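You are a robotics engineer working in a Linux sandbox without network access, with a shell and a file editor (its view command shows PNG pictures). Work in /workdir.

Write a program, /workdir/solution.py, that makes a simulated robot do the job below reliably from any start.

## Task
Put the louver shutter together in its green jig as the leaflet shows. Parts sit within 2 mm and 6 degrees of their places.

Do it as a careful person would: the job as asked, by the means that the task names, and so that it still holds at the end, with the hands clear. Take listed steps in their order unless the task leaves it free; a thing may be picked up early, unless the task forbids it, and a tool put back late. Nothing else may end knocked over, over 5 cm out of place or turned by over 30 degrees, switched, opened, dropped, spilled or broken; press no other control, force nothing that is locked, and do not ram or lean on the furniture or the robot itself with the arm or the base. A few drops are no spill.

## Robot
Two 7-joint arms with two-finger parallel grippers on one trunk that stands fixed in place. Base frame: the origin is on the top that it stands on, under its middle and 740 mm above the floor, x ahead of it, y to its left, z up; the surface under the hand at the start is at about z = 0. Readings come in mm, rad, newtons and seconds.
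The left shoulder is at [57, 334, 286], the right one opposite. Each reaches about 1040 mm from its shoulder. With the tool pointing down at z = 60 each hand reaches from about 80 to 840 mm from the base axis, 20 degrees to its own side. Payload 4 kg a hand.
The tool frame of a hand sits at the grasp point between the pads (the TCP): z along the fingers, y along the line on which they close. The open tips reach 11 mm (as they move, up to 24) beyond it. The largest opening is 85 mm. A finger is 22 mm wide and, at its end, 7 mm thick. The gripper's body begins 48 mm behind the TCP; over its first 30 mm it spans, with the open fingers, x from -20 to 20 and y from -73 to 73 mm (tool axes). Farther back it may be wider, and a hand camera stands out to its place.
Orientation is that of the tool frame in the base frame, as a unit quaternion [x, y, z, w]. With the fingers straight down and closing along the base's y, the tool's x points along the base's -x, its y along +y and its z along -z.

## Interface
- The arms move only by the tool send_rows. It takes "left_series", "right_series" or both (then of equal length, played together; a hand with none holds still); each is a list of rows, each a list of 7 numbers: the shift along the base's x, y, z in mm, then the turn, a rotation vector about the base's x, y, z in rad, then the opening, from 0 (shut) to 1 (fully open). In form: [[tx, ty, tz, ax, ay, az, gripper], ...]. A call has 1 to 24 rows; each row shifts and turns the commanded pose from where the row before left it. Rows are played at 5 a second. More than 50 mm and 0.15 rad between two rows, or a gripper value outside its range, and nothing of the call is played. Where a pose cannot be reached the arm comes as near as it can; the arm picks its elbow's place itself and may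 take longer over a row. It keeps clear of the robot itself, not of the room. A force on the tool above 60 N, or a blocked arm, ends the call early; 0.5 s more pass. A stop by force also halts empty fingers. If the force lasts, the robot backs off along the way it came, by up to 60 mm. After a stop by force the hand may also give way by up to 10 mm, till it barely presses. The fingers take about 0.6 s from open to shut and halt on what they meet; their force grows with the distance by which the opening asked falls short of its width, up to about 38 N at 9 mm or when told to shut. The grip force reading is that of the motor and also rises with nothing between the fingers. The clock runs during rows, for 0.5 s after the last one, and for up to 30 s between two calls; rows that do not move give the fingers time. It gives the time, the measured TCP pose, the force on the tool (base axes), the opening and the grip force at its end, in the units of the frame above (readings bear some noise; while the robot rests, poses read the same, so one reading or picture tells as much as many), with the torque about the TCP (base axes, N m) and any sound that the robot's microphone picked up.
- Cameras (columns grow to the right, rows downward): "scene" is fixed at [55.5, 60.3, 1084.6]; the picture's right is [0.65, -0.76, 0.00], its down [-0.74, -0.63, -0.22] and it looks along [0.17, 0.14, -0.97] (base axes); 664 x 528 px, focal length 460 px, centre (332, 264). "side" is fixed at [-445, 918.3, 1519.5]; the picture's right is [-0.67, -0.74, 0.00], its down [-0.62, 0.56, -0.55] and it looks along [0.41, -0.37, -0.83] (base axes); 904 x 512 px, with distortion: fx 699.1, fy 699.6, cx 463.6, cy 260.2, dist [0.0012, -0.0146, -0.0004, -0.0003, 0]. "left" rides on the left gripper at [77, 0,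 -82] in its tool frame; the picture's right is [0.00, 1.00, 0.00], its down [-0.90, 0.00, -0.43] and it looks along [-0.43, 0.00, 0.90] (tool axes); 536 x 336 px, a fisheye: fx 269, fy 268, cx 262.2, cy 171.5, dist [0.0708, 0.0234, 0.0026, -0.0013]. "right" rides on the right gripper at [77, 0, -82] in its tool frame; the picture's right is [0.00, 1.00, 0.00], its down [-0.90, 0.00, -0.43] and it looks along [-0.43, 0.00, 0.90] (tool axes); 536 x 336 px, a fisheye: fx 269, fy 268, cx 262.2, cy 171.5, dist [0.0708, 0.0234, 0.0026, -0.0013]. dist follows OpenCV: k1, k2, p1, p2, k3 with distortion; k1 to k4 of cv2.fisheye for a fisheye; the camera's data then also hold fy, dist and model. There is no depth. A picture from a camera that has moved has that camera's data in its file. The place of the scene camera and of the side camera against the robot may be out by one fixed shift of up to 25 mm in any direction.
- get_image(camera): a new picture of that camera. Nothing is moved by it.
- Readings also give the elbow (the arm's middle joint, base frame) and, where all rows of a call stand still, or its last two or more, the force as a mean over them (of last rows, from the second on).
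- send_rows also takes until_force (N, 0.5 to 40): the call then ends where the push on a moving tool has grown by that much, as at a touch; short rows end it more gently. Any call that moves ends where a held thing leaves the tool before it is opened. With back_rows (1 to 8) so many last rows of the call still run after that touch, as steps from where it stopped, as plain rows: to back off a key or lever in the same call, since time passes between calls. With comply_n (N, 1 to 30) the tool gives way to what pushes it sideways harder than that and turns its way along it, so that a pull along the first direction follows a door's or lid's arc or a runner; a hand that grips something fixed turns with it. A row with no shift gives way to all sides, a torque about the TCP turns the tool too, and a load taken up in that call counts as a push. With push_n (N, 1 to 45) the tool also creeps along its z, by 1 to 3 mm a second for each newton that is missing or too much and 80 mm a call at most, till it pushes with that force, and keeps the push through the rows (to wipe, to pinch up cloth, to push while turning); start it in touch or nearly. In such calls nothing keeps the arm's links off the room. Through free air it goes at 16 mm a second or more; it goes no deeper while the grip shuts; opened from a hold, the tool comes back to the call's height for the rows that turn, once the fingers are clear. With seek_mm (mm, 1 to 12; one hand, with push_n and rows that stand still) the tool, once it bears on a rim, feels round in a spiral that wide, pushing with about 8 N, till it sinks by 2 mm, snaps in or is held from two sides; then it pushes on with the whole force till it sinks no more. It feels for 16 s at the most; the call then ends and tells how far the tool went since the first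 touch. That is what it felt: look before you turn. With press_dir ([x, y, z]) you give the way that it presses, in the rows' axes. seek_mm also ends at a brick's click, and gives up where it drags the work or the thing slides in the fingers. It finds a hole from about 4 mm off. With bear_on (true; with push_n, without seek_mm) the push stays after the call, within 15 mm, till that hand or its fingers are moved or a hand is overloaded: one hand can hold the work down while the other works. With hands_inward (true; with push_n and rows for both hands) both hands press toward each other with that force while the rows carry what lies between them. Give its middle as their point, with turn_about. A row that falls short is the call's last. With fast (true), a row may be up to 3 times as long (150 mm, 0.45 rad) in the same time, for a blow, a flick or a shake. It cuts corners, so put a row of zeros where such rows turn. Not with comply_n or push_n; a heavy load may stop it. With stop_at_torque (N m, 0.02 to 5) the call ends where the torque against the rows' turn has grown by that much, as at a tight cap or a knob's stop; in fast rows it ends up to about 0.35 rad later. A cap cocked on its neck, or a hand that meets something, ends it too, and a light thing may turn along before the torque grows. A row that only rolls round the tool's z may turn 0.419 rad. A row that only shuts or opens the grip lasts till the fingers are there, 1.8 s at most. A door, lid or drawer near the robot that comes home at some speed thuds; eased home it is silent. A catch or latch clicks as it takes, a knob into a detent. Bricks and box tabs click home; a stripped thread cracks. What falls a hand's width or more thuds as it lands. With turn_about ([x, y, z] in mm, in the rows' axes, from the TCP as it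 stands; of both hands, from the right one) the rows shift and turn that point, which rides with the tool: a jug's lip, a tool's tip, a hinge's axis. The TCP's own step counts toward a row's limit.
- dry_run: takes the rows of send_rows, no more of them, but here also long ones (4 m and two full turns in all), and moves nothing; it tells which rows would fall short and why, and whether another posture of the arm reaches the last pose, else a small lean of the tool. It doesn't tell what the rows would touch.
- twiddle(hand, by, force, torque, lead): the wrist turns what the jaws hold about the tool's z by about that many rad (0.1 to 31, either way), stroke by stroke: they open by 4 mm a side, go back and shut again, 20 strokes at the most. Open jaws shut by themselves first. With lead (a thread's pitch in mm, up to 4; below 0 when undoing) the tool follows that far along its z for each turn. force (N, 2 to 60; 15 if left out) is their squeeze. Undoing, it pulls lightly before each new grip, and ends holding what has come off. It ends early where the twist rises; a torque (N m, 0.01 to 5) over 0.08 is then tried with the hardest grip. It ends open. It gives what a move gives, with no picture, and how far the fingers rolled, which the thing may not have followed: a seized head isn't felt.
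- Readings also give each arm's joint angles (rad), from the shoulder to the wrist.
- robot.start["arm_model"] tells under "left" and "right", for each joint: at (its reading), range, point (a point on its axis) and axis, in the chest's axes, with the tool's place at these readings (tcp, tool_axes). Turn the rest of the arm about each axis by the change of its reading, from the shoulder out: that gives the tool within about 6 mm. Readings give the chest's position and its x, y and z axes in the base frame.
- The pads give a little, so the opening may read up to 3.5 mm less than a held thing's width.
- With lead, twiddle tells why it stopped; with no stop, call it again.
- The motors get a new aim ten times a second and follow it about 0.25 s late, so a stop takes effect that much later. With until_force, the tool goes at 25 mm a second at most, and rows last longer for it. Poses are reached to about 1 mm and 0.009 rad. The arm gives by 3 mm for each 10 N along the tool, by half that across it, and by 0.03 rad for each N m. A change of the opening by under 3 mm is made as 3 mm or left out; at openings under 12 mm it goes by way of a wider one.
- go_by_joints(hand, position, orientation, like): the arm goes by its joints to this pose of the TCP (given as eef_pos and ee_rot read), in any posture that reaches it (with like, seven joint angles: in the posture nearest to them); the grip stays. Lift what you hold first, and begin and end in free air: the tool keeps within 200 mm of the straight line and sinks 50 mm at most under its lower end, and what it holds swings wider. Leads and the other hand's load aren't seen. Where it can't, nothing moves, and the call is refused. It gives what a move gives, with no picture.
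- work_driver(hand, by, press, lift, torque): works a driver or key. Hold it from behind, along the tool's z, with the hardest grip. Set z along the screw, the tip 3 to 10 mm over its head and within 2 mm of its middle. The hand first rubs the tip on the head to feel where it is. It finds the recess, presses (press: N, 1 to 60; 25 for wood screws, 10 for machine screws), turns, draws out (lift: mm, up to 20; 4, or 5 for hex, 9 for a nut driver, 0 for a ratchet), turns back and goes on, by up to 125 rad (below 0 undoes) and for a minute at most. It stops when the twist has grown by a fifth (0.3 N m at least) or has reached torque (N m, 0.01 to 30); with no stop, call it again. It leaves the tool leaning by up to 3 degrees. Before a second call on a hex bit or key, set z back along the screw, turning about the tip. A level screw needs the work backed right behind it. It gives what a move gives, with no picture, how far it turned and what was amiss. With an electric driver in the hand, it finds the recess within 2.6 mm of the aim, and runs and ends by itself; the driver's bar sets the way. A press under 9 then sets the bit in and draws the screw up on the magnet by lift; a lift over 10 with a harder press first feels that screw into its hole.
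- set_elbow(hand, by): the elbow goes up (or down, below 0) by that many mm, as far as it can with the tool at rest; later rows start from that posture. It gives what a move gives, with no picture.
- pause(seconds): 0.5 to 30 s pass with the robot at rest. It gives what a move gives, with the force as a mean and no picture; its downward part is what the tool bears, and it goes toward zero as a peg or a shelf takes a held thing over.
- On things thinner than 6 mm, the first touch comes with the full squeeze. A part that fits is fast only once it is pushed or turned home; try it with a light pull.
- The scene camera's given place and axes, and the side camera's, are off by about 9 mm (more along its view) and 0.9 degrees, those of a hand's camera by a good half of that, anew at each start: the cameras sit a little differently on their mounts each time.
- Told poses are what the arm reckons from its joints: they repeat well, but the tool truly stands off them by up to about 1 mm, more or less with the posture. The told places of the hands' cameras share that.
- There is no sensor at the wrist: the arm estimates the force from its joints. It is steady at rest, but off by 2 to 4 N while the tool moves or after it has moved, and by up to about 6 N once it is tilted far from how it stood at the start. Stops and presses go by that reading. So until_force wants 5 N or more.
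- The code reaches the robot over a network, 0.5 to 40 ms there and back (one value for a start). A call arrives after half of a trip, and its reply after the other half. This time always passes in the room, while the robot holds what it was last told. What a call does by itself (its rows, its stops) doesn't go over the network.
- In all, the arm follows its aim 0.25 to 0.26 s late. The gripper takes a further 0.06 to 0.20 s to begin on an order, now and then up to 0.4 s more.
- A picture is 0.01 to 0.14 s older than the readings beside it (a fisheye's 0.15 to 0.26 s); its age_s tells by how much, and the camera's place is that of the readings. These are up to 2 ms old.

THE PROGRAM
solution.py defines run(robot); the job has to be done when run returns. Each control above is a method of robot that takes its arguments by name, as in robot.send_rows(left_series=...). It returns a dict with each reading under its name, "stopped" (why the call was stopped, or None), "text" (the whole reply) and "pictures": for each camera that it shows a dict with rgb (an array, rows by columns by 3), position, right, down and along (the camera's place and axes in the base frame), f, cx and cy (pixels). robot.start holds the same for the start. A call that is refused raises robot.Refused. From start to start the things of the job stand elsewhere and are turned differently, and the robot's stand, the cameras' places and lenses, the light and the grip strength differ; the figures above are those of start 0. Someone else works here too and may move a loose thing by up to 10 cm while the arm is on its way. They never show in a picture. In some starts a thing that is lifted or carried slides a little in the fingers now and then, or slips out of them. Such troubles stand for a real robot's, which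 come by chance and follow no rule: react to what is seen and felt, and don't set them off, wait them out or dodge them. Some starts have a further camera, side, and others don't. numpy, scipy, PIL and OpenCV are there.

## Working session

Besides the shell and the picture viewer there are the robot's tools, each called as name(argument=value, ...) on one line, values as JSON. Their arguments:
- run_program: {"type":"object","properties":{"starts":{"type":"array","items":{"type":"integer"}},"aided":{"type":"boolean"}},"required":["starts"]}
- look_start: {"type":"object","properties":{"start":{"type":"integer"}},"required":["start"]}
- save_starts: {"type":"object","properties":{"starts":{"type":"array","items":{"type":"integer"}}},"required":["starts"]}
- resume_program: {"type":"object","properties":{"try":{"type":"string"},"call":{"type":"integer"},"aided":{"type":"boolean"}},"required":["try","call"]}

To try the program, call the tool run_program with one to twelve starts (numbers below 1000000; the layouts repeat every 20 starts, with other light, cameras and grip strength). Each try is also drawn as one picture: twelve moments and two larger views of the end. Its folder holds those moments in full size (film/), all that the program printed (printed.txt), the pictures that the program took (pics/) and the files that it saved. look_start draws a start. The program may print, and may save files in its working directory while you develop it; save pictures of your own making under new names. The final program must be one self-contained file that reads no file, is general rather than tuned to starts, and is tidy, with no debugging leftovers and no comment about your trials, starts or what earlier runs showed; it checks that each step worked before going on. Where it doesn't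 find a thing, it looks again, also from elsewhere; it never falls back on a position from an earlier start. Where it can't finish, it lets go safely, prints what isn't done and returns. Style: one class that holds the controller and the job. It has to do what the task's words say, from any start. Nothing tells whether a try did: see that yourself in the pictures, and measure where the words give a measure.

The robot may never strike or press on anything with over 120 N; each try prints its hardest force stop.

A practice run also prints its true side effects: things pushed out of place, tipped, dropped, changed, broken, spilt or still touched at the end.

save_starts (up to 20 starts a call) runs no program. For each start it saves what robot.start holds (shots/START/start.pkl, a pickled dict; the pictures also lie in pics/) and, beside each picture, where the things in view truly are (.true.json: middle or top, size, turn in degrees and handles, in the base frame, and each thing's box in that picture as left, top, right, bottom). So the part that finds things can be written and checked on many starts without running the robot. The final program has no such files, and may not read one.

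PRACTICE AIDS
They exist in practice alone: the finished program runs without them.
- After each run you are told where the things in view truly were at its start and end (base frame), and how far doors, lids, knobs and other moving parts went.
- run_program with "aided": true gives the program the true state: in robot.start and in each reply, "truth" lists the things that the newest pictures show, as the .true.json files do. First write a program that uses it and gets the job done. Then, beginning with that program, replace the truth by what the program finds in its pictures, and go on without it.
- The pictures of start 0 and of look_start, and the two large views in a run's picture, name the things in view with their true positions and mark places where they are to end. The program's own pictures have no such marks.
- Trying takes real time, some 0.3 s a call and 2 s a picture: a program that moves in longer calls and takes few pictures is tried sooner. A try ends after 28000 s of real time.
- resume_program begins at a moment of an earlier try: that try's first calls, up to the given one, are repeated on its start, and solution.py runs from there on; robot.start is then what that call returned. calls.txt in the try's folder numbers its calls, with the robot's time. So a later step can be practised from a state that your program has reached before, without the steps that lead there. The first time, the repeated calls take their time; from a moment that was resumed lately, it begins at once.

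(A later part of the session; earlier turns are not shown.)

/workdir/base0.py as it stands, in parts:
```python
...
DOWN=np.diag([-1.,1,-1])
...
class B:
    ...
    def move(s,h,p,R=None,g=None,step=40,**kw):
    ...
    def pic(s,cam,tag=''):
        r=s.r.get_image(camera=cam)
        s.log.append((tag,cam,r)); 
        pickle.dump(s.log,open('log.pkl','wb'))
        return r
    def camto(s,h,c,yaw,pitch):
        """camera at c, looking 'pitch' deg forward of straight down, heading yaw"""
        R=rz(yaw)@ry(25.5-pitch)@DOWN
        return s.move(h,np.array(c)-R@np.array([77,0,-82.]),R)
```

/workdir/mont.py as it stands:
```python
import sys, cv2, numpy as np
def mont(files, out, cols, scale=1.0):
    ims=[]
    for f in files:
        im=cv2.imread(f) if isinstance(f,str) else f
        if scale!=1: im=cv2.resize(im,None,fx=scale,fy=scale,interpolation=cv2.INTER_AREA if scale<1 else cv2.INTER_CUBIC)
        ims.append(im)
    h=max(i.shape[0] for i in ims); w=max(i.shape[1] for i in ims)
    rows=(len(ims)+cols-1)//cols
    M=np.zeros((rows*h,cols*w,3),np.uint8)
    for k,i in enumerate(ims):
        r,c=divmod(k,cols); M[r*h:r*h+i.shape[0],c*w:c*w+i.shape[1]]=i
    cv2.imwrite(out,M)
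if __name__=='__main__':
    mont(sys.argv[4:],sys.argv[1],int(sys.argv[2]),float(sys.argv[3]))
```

View /workdir/v/a.jpg

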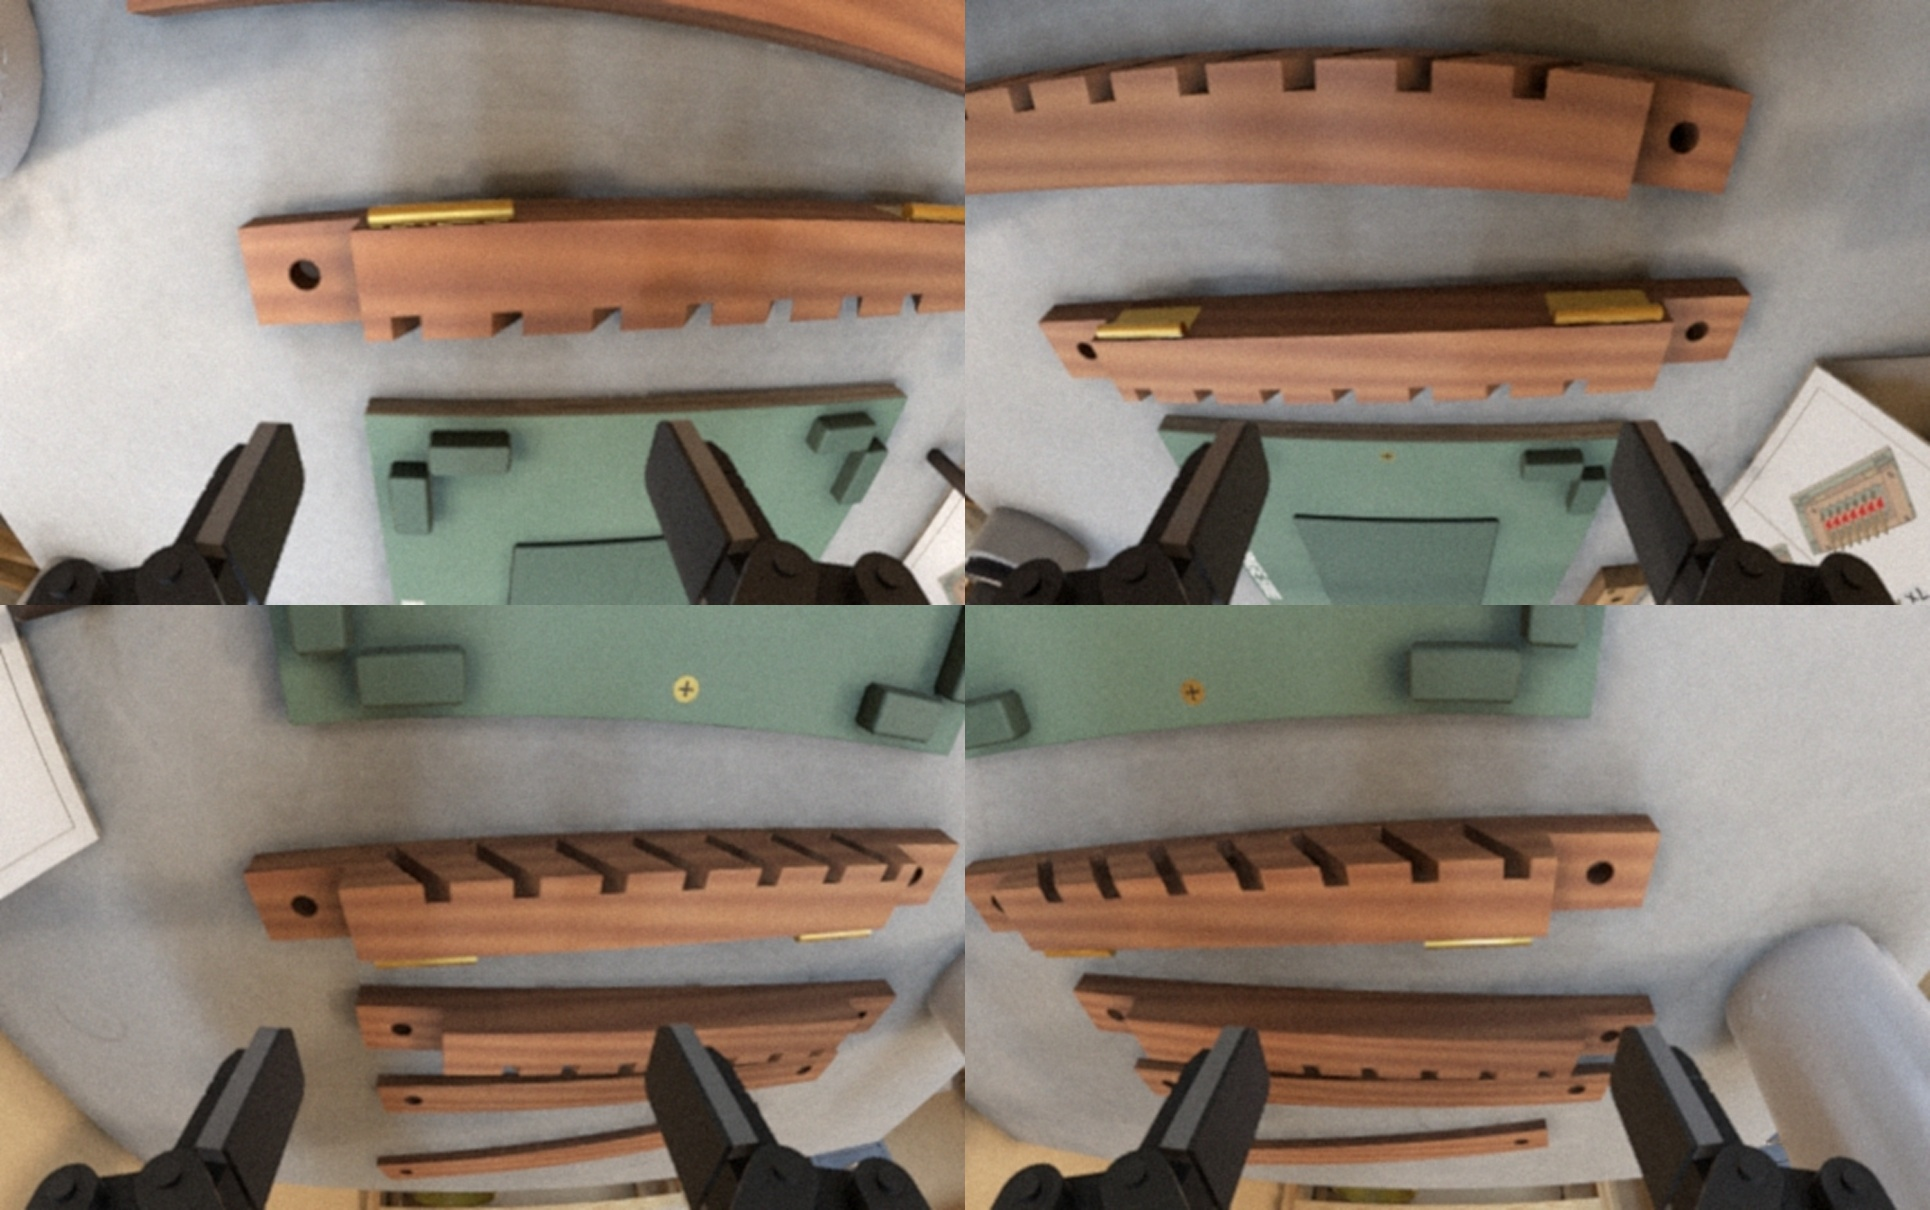

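View /workdir/v/b.jpg

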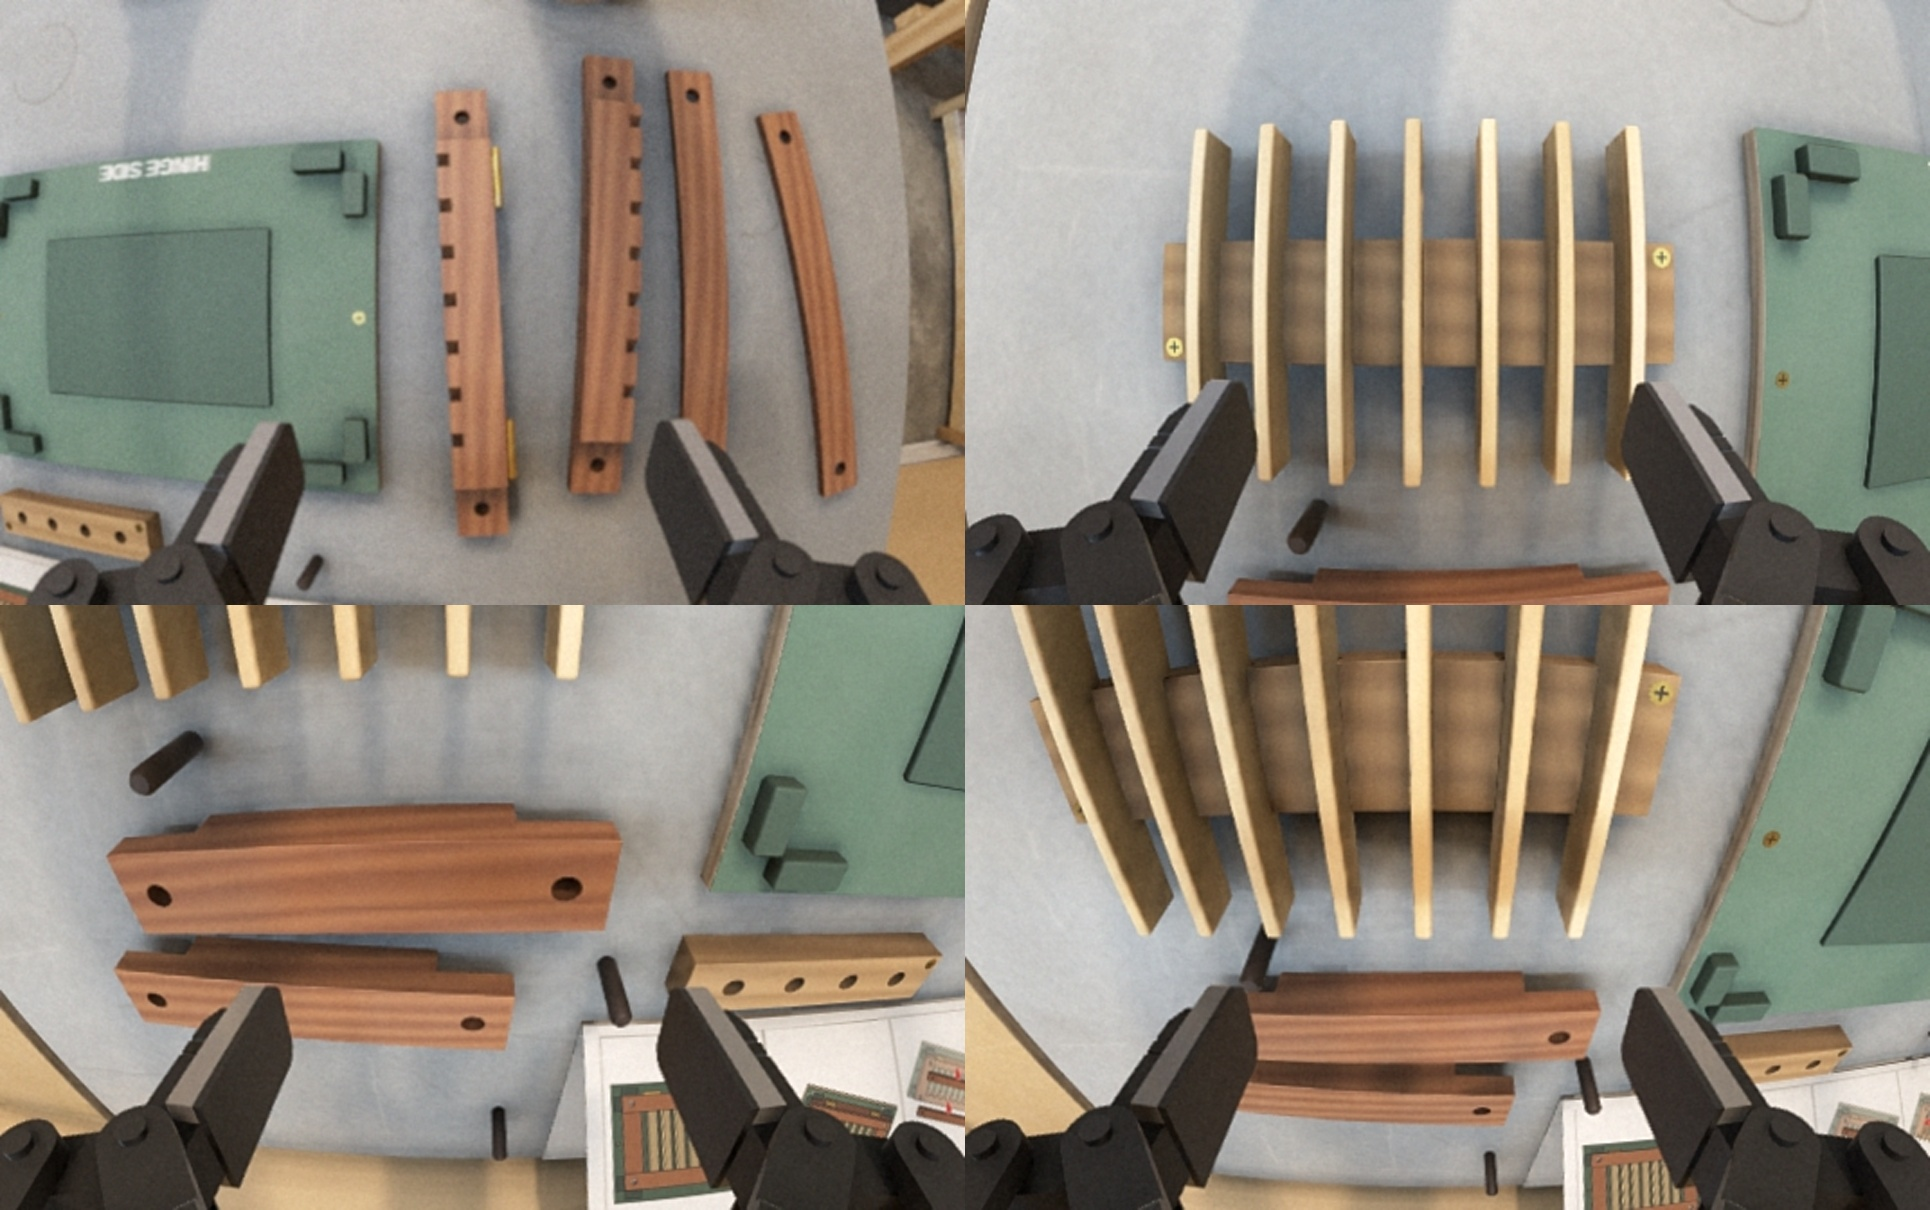

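```bash
cd /workdir; python3 - <<'E'
import json,glob,cv2
from mont import mont
ims=[]
for s in (4,10,12):
    for f in sorted(glob.glob(f'shots/{s}/pics/*.true.json')):
        for t in json.load(open(f))['things']:
            if t['name']=='corner peg' and t['tilt'] and 'box' in t:
                print(s,f,t)
                im=cv2.imread(f.replace('.true.json','.png')); b=t['box']; cx=(b[0]+b[2])//2; cy=(b[1]+b[3])//2
                ims.append(cv2.resize(cv2.getRectSubPix(im,(100,100),(cx,cy)),None,fx=3,fy=3,interpolation=cv2.INTER_CUBIC))
mont(ims,'v/b.jpg',5)
mont([f'shots/{s}/pics/000_scene.png' for s in range(8,20)],'v/a.jpg',4,0.75)
E
```

```text
4 shots/4/pics/000_left.true.json {'name': 'corner peg', 'centre': [430.0, 165.0, 5.0], 'size': [10.0, 10.0, 38.0], 'yaw': -90.0, 'tilt': 90, 'foot_top_z': [-2.0, 12.0], 'box': [220, 104, 227, 129]}
4 shots/4/pics/000_right.true.json {'name': 'corner peg', 'centre': [430.0, 165.0, 5.0], 'size': [10.0, 10.0, 38.0], 'yaw': -90.0, 'tilt': 90, 'foot_top_z': [-2.0, 12.0], 'box': [451, 87, 468, 118]}
4 shots/4/pics/000_scene.true.json {'name': 'corner peg', 'centre': [430.0, 165.0, 5.0], 'size': [10.0, 10.0, 38.0], 'yaw': -90.0, 'tilt': 90, 'foot_top_z': [-2.0, 12.0], 'box': [339, 162, 348, 179]}
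10 shots/10/pics/000_left.true.json {'name': 'corner peg', 'centre': [483.0, 103.0, 5.0], 'size': [10.0, 10.0, 38.0], 'yaw': -91.0, 'tilt': 90, 'foot_top_z': [-1.0, 11.0], 'box': [139, 99, 152, 128]}
10 shots/10/pics/000_right.true.json {'name': 'corner peg', 'centre': [483.0, 103.0, 5.0], 'size': [10.0, 10.0, 38.0], 'yaw': -91.0, 'tilt': 90, 'foot_top_z': [-1.0, 11.0], 'box': [388, 113, 400, 139]}
10 shots/10/pics/000_scene.true.json {'name': 'corner peg', 'centre': [483.0, 103.0, 5.0], 'size': [10.0, 10.0, 38.0], 'yaw': -91.0, 'tilt': 90, 'foot_top_z': [-1.0, 11.0], 'box': [369, 164, 385, 184]}
10 shots/10/pics/000_side.true.json {'name': 'corner peg', 'centre': [483.0, 103.0, 5.0], 'size': [10.0, 10.0, 38.0], 'yaw': -91.0, 'tilt': 90, 'foot_top_z': [-1.0, 11.0], 'box': [418, 223, 431, 230]}
12 shots/12/pics/000_left.true.json {'name': 'corner peg', 'centre': [469.0, 185.0, 5.0], 'size': [10.0, 10.0, 38.0], 'yaw': 31.0, 'tilt': 90, 'foot_top_z': [-2.0, 12.0], 'box': [83, 147, 99, 160]}
12 shots/12/pics/000_right.true.json {'name': 'corner peg', 'centre': [469.0, 185.0, 5.0], 'size': [10.0, 10.0, 38.0], 'yaw': 31.0, 'tilt': 90, 'foot_top_z': [-2.0, 12.0], 'box': [368, 160, 392, 174]}
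12 shots/12/pics/000_scene.true.json {'name': 'corner peg', 'centre': [469.0, 185.0, 5.0], 'size': [10.0, 10.0, 38.0], 'yaw': 31.0, 'tilt': 90, 'foot_top_z': [-2.0, 12.0], 'box': [236, 260, 251, 273]}
12 shots/12/pics/000_side.true.json {'name': 'corner peg', 'centre': [469.0, 185.0, 5.0], 'size': [10.0, 10.0, 38.0], 'yaw': 31.0, 'tilt': 90, 'foot_top_z': [-2.0, 12.0], 'box': [449, 212, 454, 223]}
```

View /workdir/v/a.jpg

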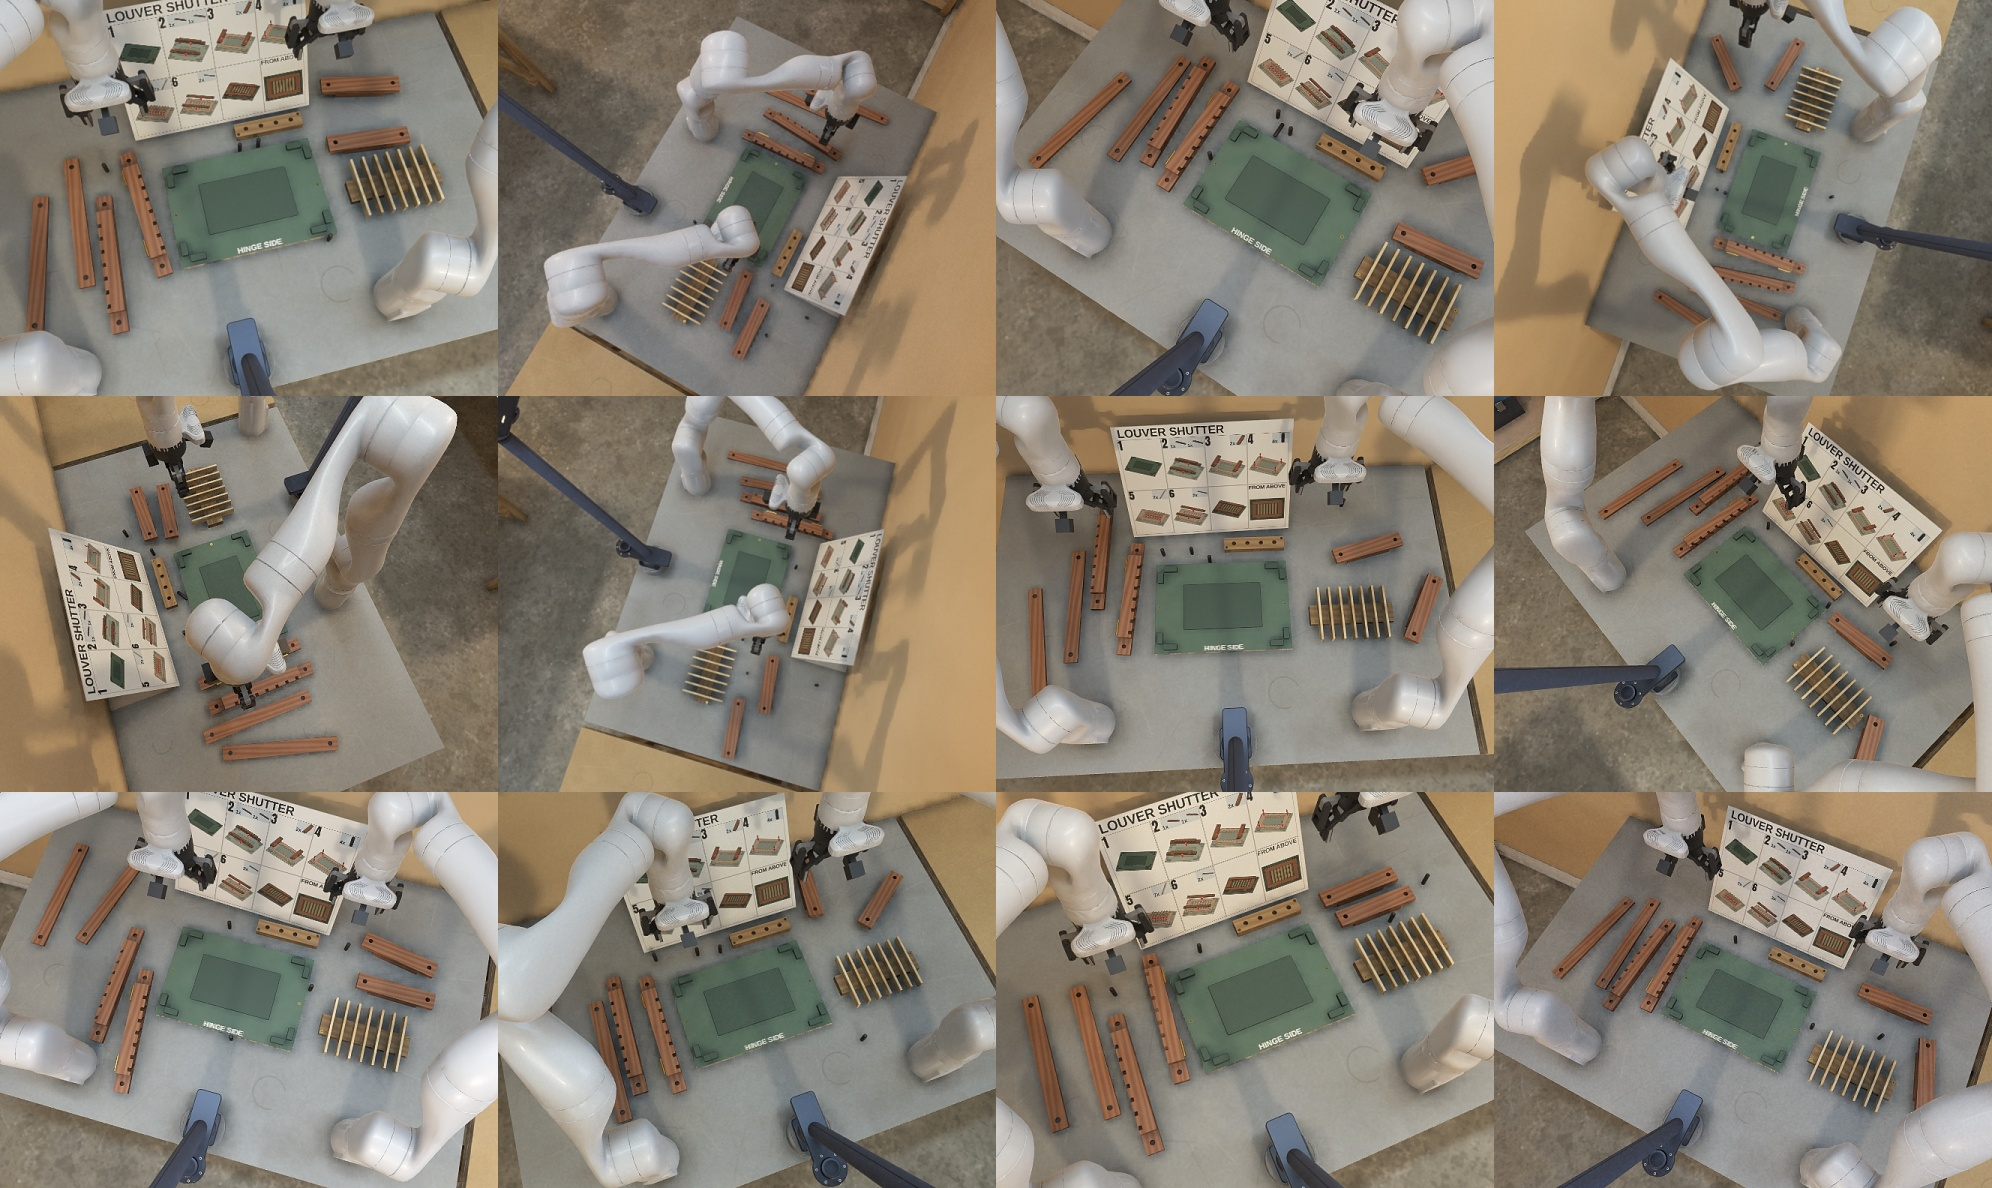

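View /workdir/v/b.jpg

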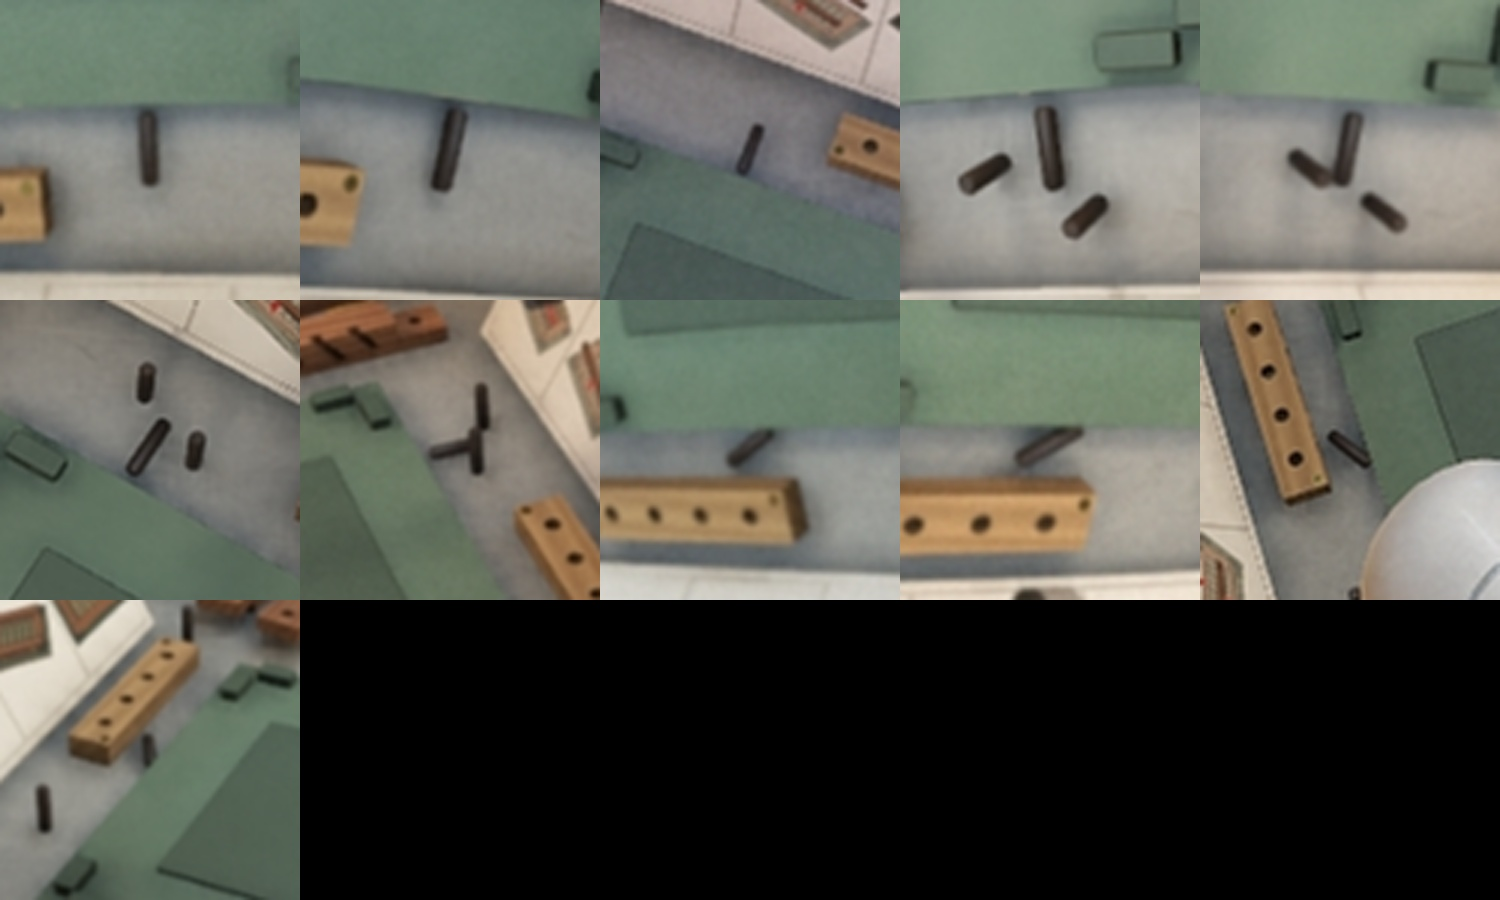

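View /workdir/runs/003_start3/film.png

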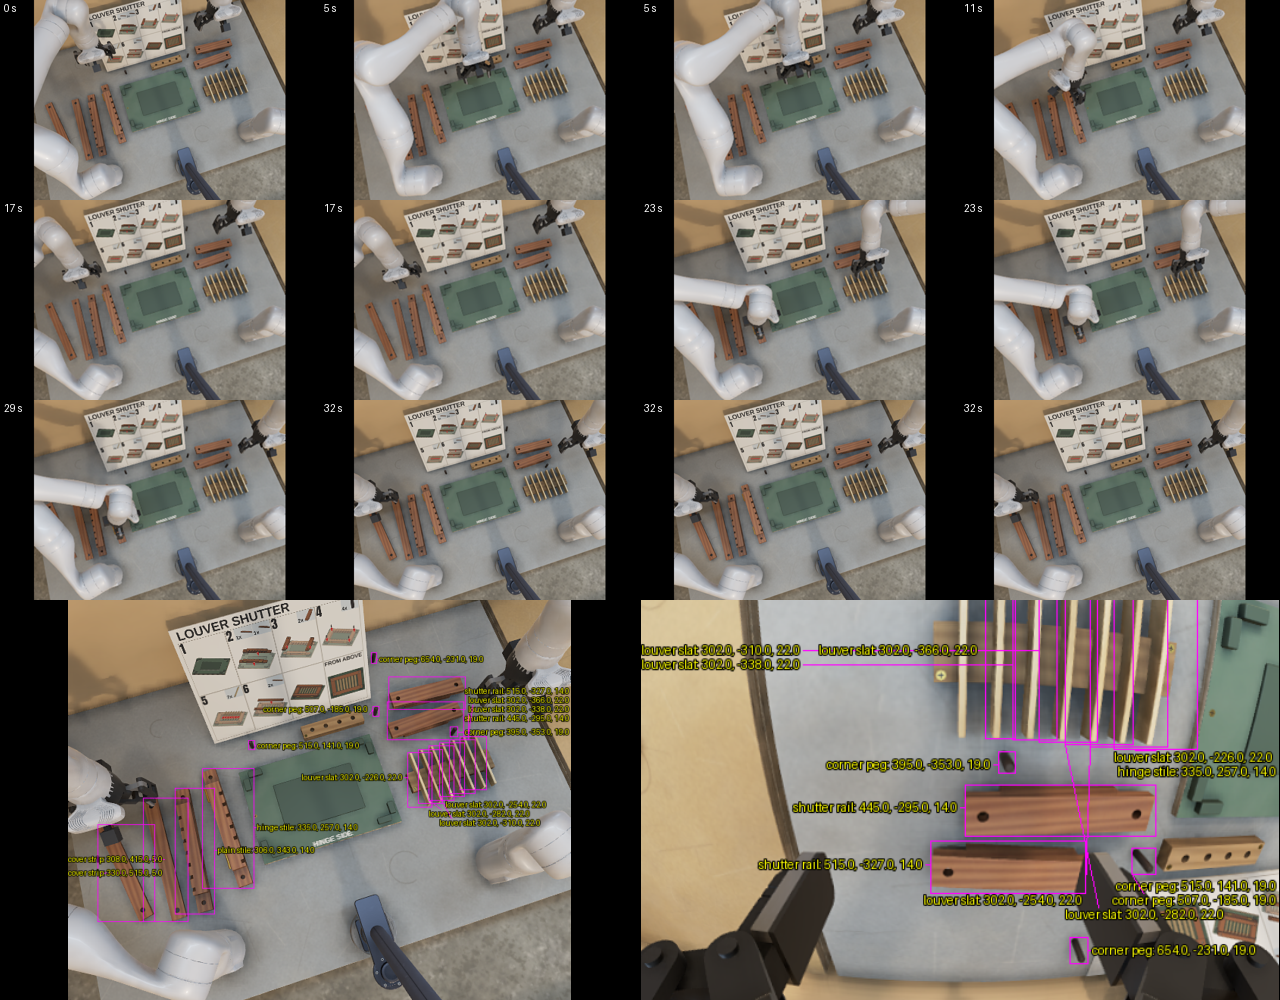

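```bash
cd /workdir; cat base0.py > solution.py; cat >> solution.py <<'E'
def run(robot):
    b=B(robot)
    h='right'
    b.move(h,[400,-250,250],DOWN)
    def rows(rs,tag,**kw):
        b.last=robot.send_rows(**{h+'_series':rs},**kw); r=b.last
        print(tag,r['t'],r[h+'_eef_pos'],r[h+'_ee_rot'],r[h+'_ft_force'],r[h+'_width'],r[h+'_grip_force'],r['stopped'])
    Z=[0,0,0,0,0,0,1]
    rows([Z],'zero'); rows([Z,Z],'zero2')
    for k in range(3): rows([[20,0,0,0,0,0,1]],'+20x'); rows([Z],'zero')
    for k in range(3): rows([[-20,0,0,0,0,0,1]],'-20x')
    for k in range(6): rows([[0,0.3,0,0,0,0,1]],'+.3y')
    for k in range(6): rows([[0,-0.3,0,0,0,0,1]],'-.3y')
    for k in range(5): rows([[0.3,0,0,0,0,0,1]],'+.3x')
    for k in range(5): rows([[0,0,-0.3,0,0,0,1]],'-.3z')
    for k in range(5): rows([[0,0,0,0,0,0.004,1]],'+.004rz')
    for g in (0.8,0.6,0.5,0.4,0.3,0.2,0.15,0.1,0.05,0,0.1,0.14,0.2,1): rows([[0,0,0,0,0,0,g]],'g%.2f'%g)
    print(robot.dry_run(right_series=[[-300,0,-150,0,-0.6,0,1]]))
    def shot(h,c,yaw,pitch,tag):
        b.camto(h,c,yaw,pitch); b.last=robot.pause(seconds=0.6); b.pic(h,tag); b.log[-1][2]['read']={k:v for k,v in b.last.items() if k!='truth'}
    b.move('right',[400,-400,300],DOWN)
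    for c,y,p in [([330,20,330],0,0),([300,-80,220],0,10),([300,120,220],0,10),([360,20,200],0,0),([330,140,250],-45,10),([330,-100,250],45,10),([330,-130,200],90,25),([250,50,220],0,25),
        ([335,257,260],0,0),([335,257,220],90,0),([400,170,160],90,30),([300,170,160],90,30),([260,130,120],90,45),([400,150,120],90,45),([330,200,250],45,10),([330,430,260],0,0),([380,400,200],-45,20),([300,420,180],-45,20)]:
        shot('left',c,y,p,'cal')
    b.move('left',[400,400,300],DOWN)
    for c,y,p in [([330,20,330],0,0),([300,-80,220],0,10),([300,120,220],0,10),([330,140,250],-45,10),([330,-100,250],45,10),([330,130,200],-90,25),([330,-200,200],-90,25),([300,-310,250],0,0),([400,-310,200],0,10),([300,-400,200],45,10),([450,-150,220],0,10)]:
        shot('right',c,y,p,'cal')
    pickle.dump(b.log,open('log.pkl','wb'))
E
```

```text
(no output)
```

run_program(starts=[3])

```text
start 3: the program ran to its end; ended at 142 s after 143 calls; force stops 0; side effects: none; picture: runs/004_start3/film.png
truly, at the start (base frame, mm): hinge stile middle [335.0, 257.0, 14.0], turned -177.0 degrees; plain stile middle [306.0, 343.0, 14.0], turned 178.0 degrees; shutter rail middle [445.0, -295.0, 14.0], turned 1.0 degrees; cover strip middle [308.0, 415.0, 5.0], turned 1.0 degrees; shutter rail middle [515.0, -327.0, 14.0], turned -3.0 degrees; cover strip middle [330.0, 515.0, 5.0], turned 12.0 degrees; corner peg middle [515.0, 141.0, 19.0], turned -10.0 degrees; corner peg middle [654.0, -231.0, 19.0], turned -62.0 degrees; corner peg middle [507.0, -185.0, 19.0], turned 98.0 degrees; corner peg middle [395.0, -353.0, 19.0], turned 39.0 degrees; louver slat middle [302.0, -226.0, 22.0], turned -90.0 degrees; louver slat middle [302.0, -254.0, 22.0], turned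 -90.0 degrees; louver slat middle [302.0, -282.0, 22.0], turned -90.0 degrees; louver slat middle [302.0, -310.0, 22.0], turned -90.0 degrees; louver slat middle [302.0, -338.0, 22.0], turned -90.0 degrees; louver slat middle [302.0, -366.0, 22.0], turned -90.0 degrees
truly, at the end (base frame, mm): hinge stile middle [335.0, 257.0, 14.0], turned -177.0 degrees; plain stile middle [306.0, 343.0, 14.0], turned 178.0 degrees; shutter rail middle [445.0, -295.0, 14.0], turned 1.0 degrees; cover strip middle [308.0, 415.0, 5.0], turned 1.0 degrees; shutter rail middle [515.0, -327.0, 14.0], turned -3.0 degrees; cover strip middle [330.0, 515.0, 5.0], turned 12.0 degrees; corner peg middle [515.0, 141.0, 19.0], turned -10.0 degrees; corner peg middle [654.0, -231.0, 19.0], turned -62.0 degrees; corner peg middle [507.0, -185.0, 19.0], turned 98.0 degrees; corner peg middle [395.0, -353.0, 19.0], turned 39.0 degrees; louver slat middle [302.0, -226.0, 22.0], turned -90.0 degrees; louver slat middle [302.0, -254.0, 22.0], turned -90.0 degrees; louver slat middle [302.0, -282.0, 22.0], turned -90.0 degrees; louver slat middle [302.0, -310.0, 22.0], turned -90.0 degrees; louver slat middle [302.0, -338.0, 22.0], turned -90.0 degrees; louver slat middle [302.0, -366.0, 22.0], turned -90.0 degrees
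4.2 430.  152.8] err [-0.1  0.5  0.2] [-0.0039  0.0027  0.0009] pics [] dt 0.4 t 91.8 [0.3, 0.8, 0.9] [-0.565, 0.607, -0.503, 1.758, 0.319, 1.316, 3.061]
move left [428.6 351.4 111. ] err [ 0.1 -0.3 -0.1] [-0.0029  0.0006 -0.0038] pics [] dt 0.4 t 94.8 [-0.3, 1.2, 0.6] [-0.742, 0.826, -1.185, 1.958, 0.904, 1.127, 3.06]
move left [348.6 371.4  91. ] err [0.7 0.  0.3] [-0.0028  0.0004 -0.0011] pics [] dt 0.3 t 97.8 [-0.1, 0.3, 0.8] [-0.916, 0.853, -1.319, 2.225, 1.031, 1.08, 2.885]
move left [400 400 300] err [-0.6  0.3  0. ] [0.    0.    0.002] pics [] dt 0.5 t 101.4 [-0.4, 2.0, 1.0] [-1.236, 0.569, -1.607, 1.737, 0.571, 1.45, 2.684]
move right [364.2  20.  222.8] err [-0.7  0.  -1. ] [ 0.005   0.0007 -0.0052] pics [] dt 0.5 t 104.2 [-1.1, 0.5, 1.1] [0.209, 0.902, -1.031, 1.232, 0.34, 1.573, 2.0]
move right [352.3 -80.  120.4] err [-0.5  0.2 -0. ] [-0.0003  0.0022 -0.002 ] pics [] dt 0.3 t 106.7 [-1.3, 1.4, 1.0] [-0.01, 0.819, -0.991, 1.758, 0.504, 1.121, 1.995]
move right [352.3 120.  120.4] err [ 0.7 -0.8  0.1] [ 0.004  -0.0057 -0.0005] pics [] dt 0.4 t 110.1 [-1.4, -0.9, 0.7] [0.473, 1.009, -0.901, 1.23, 0.504, 1.309, 1.854]
move right [367.  103.  150.4] err [-0.7  0.3 -0. ] [0.0029 0.0041 0.002 ] pics [] dt 0.4 t 113.7 [-0.1, 1.5, -1.1] [0.367, 0.808, -0.785, 1.457, 0.311, 1.021, 1.241]
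move right [367.  -63.  150.4] err [0.1 0.2 0.1] [0.0049 0.003  0.003 ] pics [] dt 0.5 t 117.7 [-0.1, 1.2, 0.4] [0.12, 0.901, -1.131, 1.583, 0.693, 1.442, 2.555]
move right [330.   53.7 117.3] err [-0.9 -2.   0.9] [-0.0031  0.0028  0.    ] pics [] dt 0.8 t 123.5 [-0.5, 0.6, -0.1] [0.661, 0.634, -0.445, 1.705, 0.333, 0.874, 0.325]
move right [ 330.  -276.3  117.3] err [ 0.2 -1.1 -0.4] [-0.0017  0.0014  0.    ] pics [] dt 0.5 t 127.2 [-0.5, 2.1, 0.0] [-0.237, 0.305, -0.506, 2.307, 0.255, 0.579, 1.108]
move right [ 334.2 -310.   142.8] err [ 0.1 -0.1  0.9] [ 0.0039  0.0027 -0.0009] pics [] dt 0.5 t 131.2 [-0.1, 1.1, 0.3] [-0.59, 0.721, -0.976, 1.897, 0.431, 1.286, 2.538]
move right [ 452.3 -310.   100.4] err [ 0.3  0.2 -0.7] [-0.004   0.0042  0.0005] pics [] dt 0.3 t 133.6 [-1.2, 0.1, 0.6] [-0.478, 0.853, -0.885, 1.686, 0.59, 1.211, 2.536]
move right [ 337.  -363.   100.4] err [-0.7  1.3 -0.1] [ 0.0039 -0.0019 -0.0028] pics [] dt 0.4 t 137.2 [0.5, -0.9, 0.2] [-0.7, 0.775, -1.164, 2.15, 0.883, 1.157, 2.906]
move right [ 502.3 -150.   120.4] err [-0.4 -0.7  0.9] [0.0025 0.0003 0.0037] pics [] dt 0.5 t 141.2 [-0.3, 0.5, 0.7] [-0.124, 0.967, -0.93, 1.361, 0.574, 1.379, 2.328]
```

save_starts(starts=[20,21,22,23,24,25,26,27,28,29,30,31,32,33,34,35,36,37,38,39])

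```text
shots/20: start.pkl, pics/000_scene.true.json, pics/000_right.true.json, pics/000_left.true.json, pics/000_side.true.json
shots/21: start.pkl, pics/000_scene.true.json, pics/000_right.true.json, pics/000_left.true.json, pics/000_side.true.json
shots/22: start.pkl, pics/000_scene.true.json, pics/000_right.true.json, pics/000_left.true.json, pics/000_side.true.json
shots/23: start.pkl, pics/000_scene.true.json, pics/000_right.true.json, pics/000_left.true.json, pics/000_side.true.json
shots/24: start.pkl, pics/000_scene.true.json, pics/000_right.true.json, pics/000_left.true.json, pics/000_side.true.json
shots/25: start.pkl, pics/000_scene.true.json, pics/000_right.true.json, pics/000_left.true.json, pics/000_side.true.json
shots/26: start.pkl, pics/000_scene.true.json, pics/000_right.true.json, pics/000_left.true.json, pics/000_side.true.json
shots/27: start.pkl, pics/000_scene.true.json, pics/000_right.true.json, pics/000_left.true.json, pics/000_side.true.json
shots/28: start.pkl, pics/000_scene.true.json, pics/000_right.true.json, pics/000_left.true.json, pics/000_side.true.json
shots/29: start.pkl, pics/000_scene.true.json, pics/000_right.true.json, pics/000_left.true.json, pics/000_side.true.json
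shots/30: start.pkl, pics/000_scene.true.json, pics/000_right.true.json, pics/000_left.true.json, pics/000_side.true.json
shots/31: start.pkl, pics/000_scene.true.json, pics/000_right.true.json, pics/000_left.true.json, pics/000_side.true.json
shots/32: start.pkl, pics/000_scene.true.json, pics/000_right.true.json, pics/000_left.true.json, pics/000_side.true.json
shots/33: start.pkl, pics/000_scene.true.json, pics/000_right.true.json, pics/000_left.true.json, pics/000_side.true.json
shots/34: start.pkl, pics/000_scene.true.json, pics/000_right.true.json, pics/000_left.true.json, pics/000_side.true.json
shots/35: start.pkl, pics/000_scene.true.json, pics/000_right.true.json, pics/000_left.true.json, pics/000_side.true.json
shots/36: start.pkl, pics/000_scene.true.json, pics/000_right.true.json, pics/000_left.true.json, pics/000_side.true.json
shots/37: start.pkl, pics/000_scene.true.json, pics/000_right.true.json, pics/000_left.true.json, pics/000_side.true.json
shots/38: start.pkl, pics/000_scene.true.json, pics/000_right.true.json, pics/000_left.true.json, pics/000_side.true.json
shots/39: start.pkl, pics/000_scene.true.json, pics/000_right.true.json, pics/000_left.true.json, pics/000_side.true.json
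```

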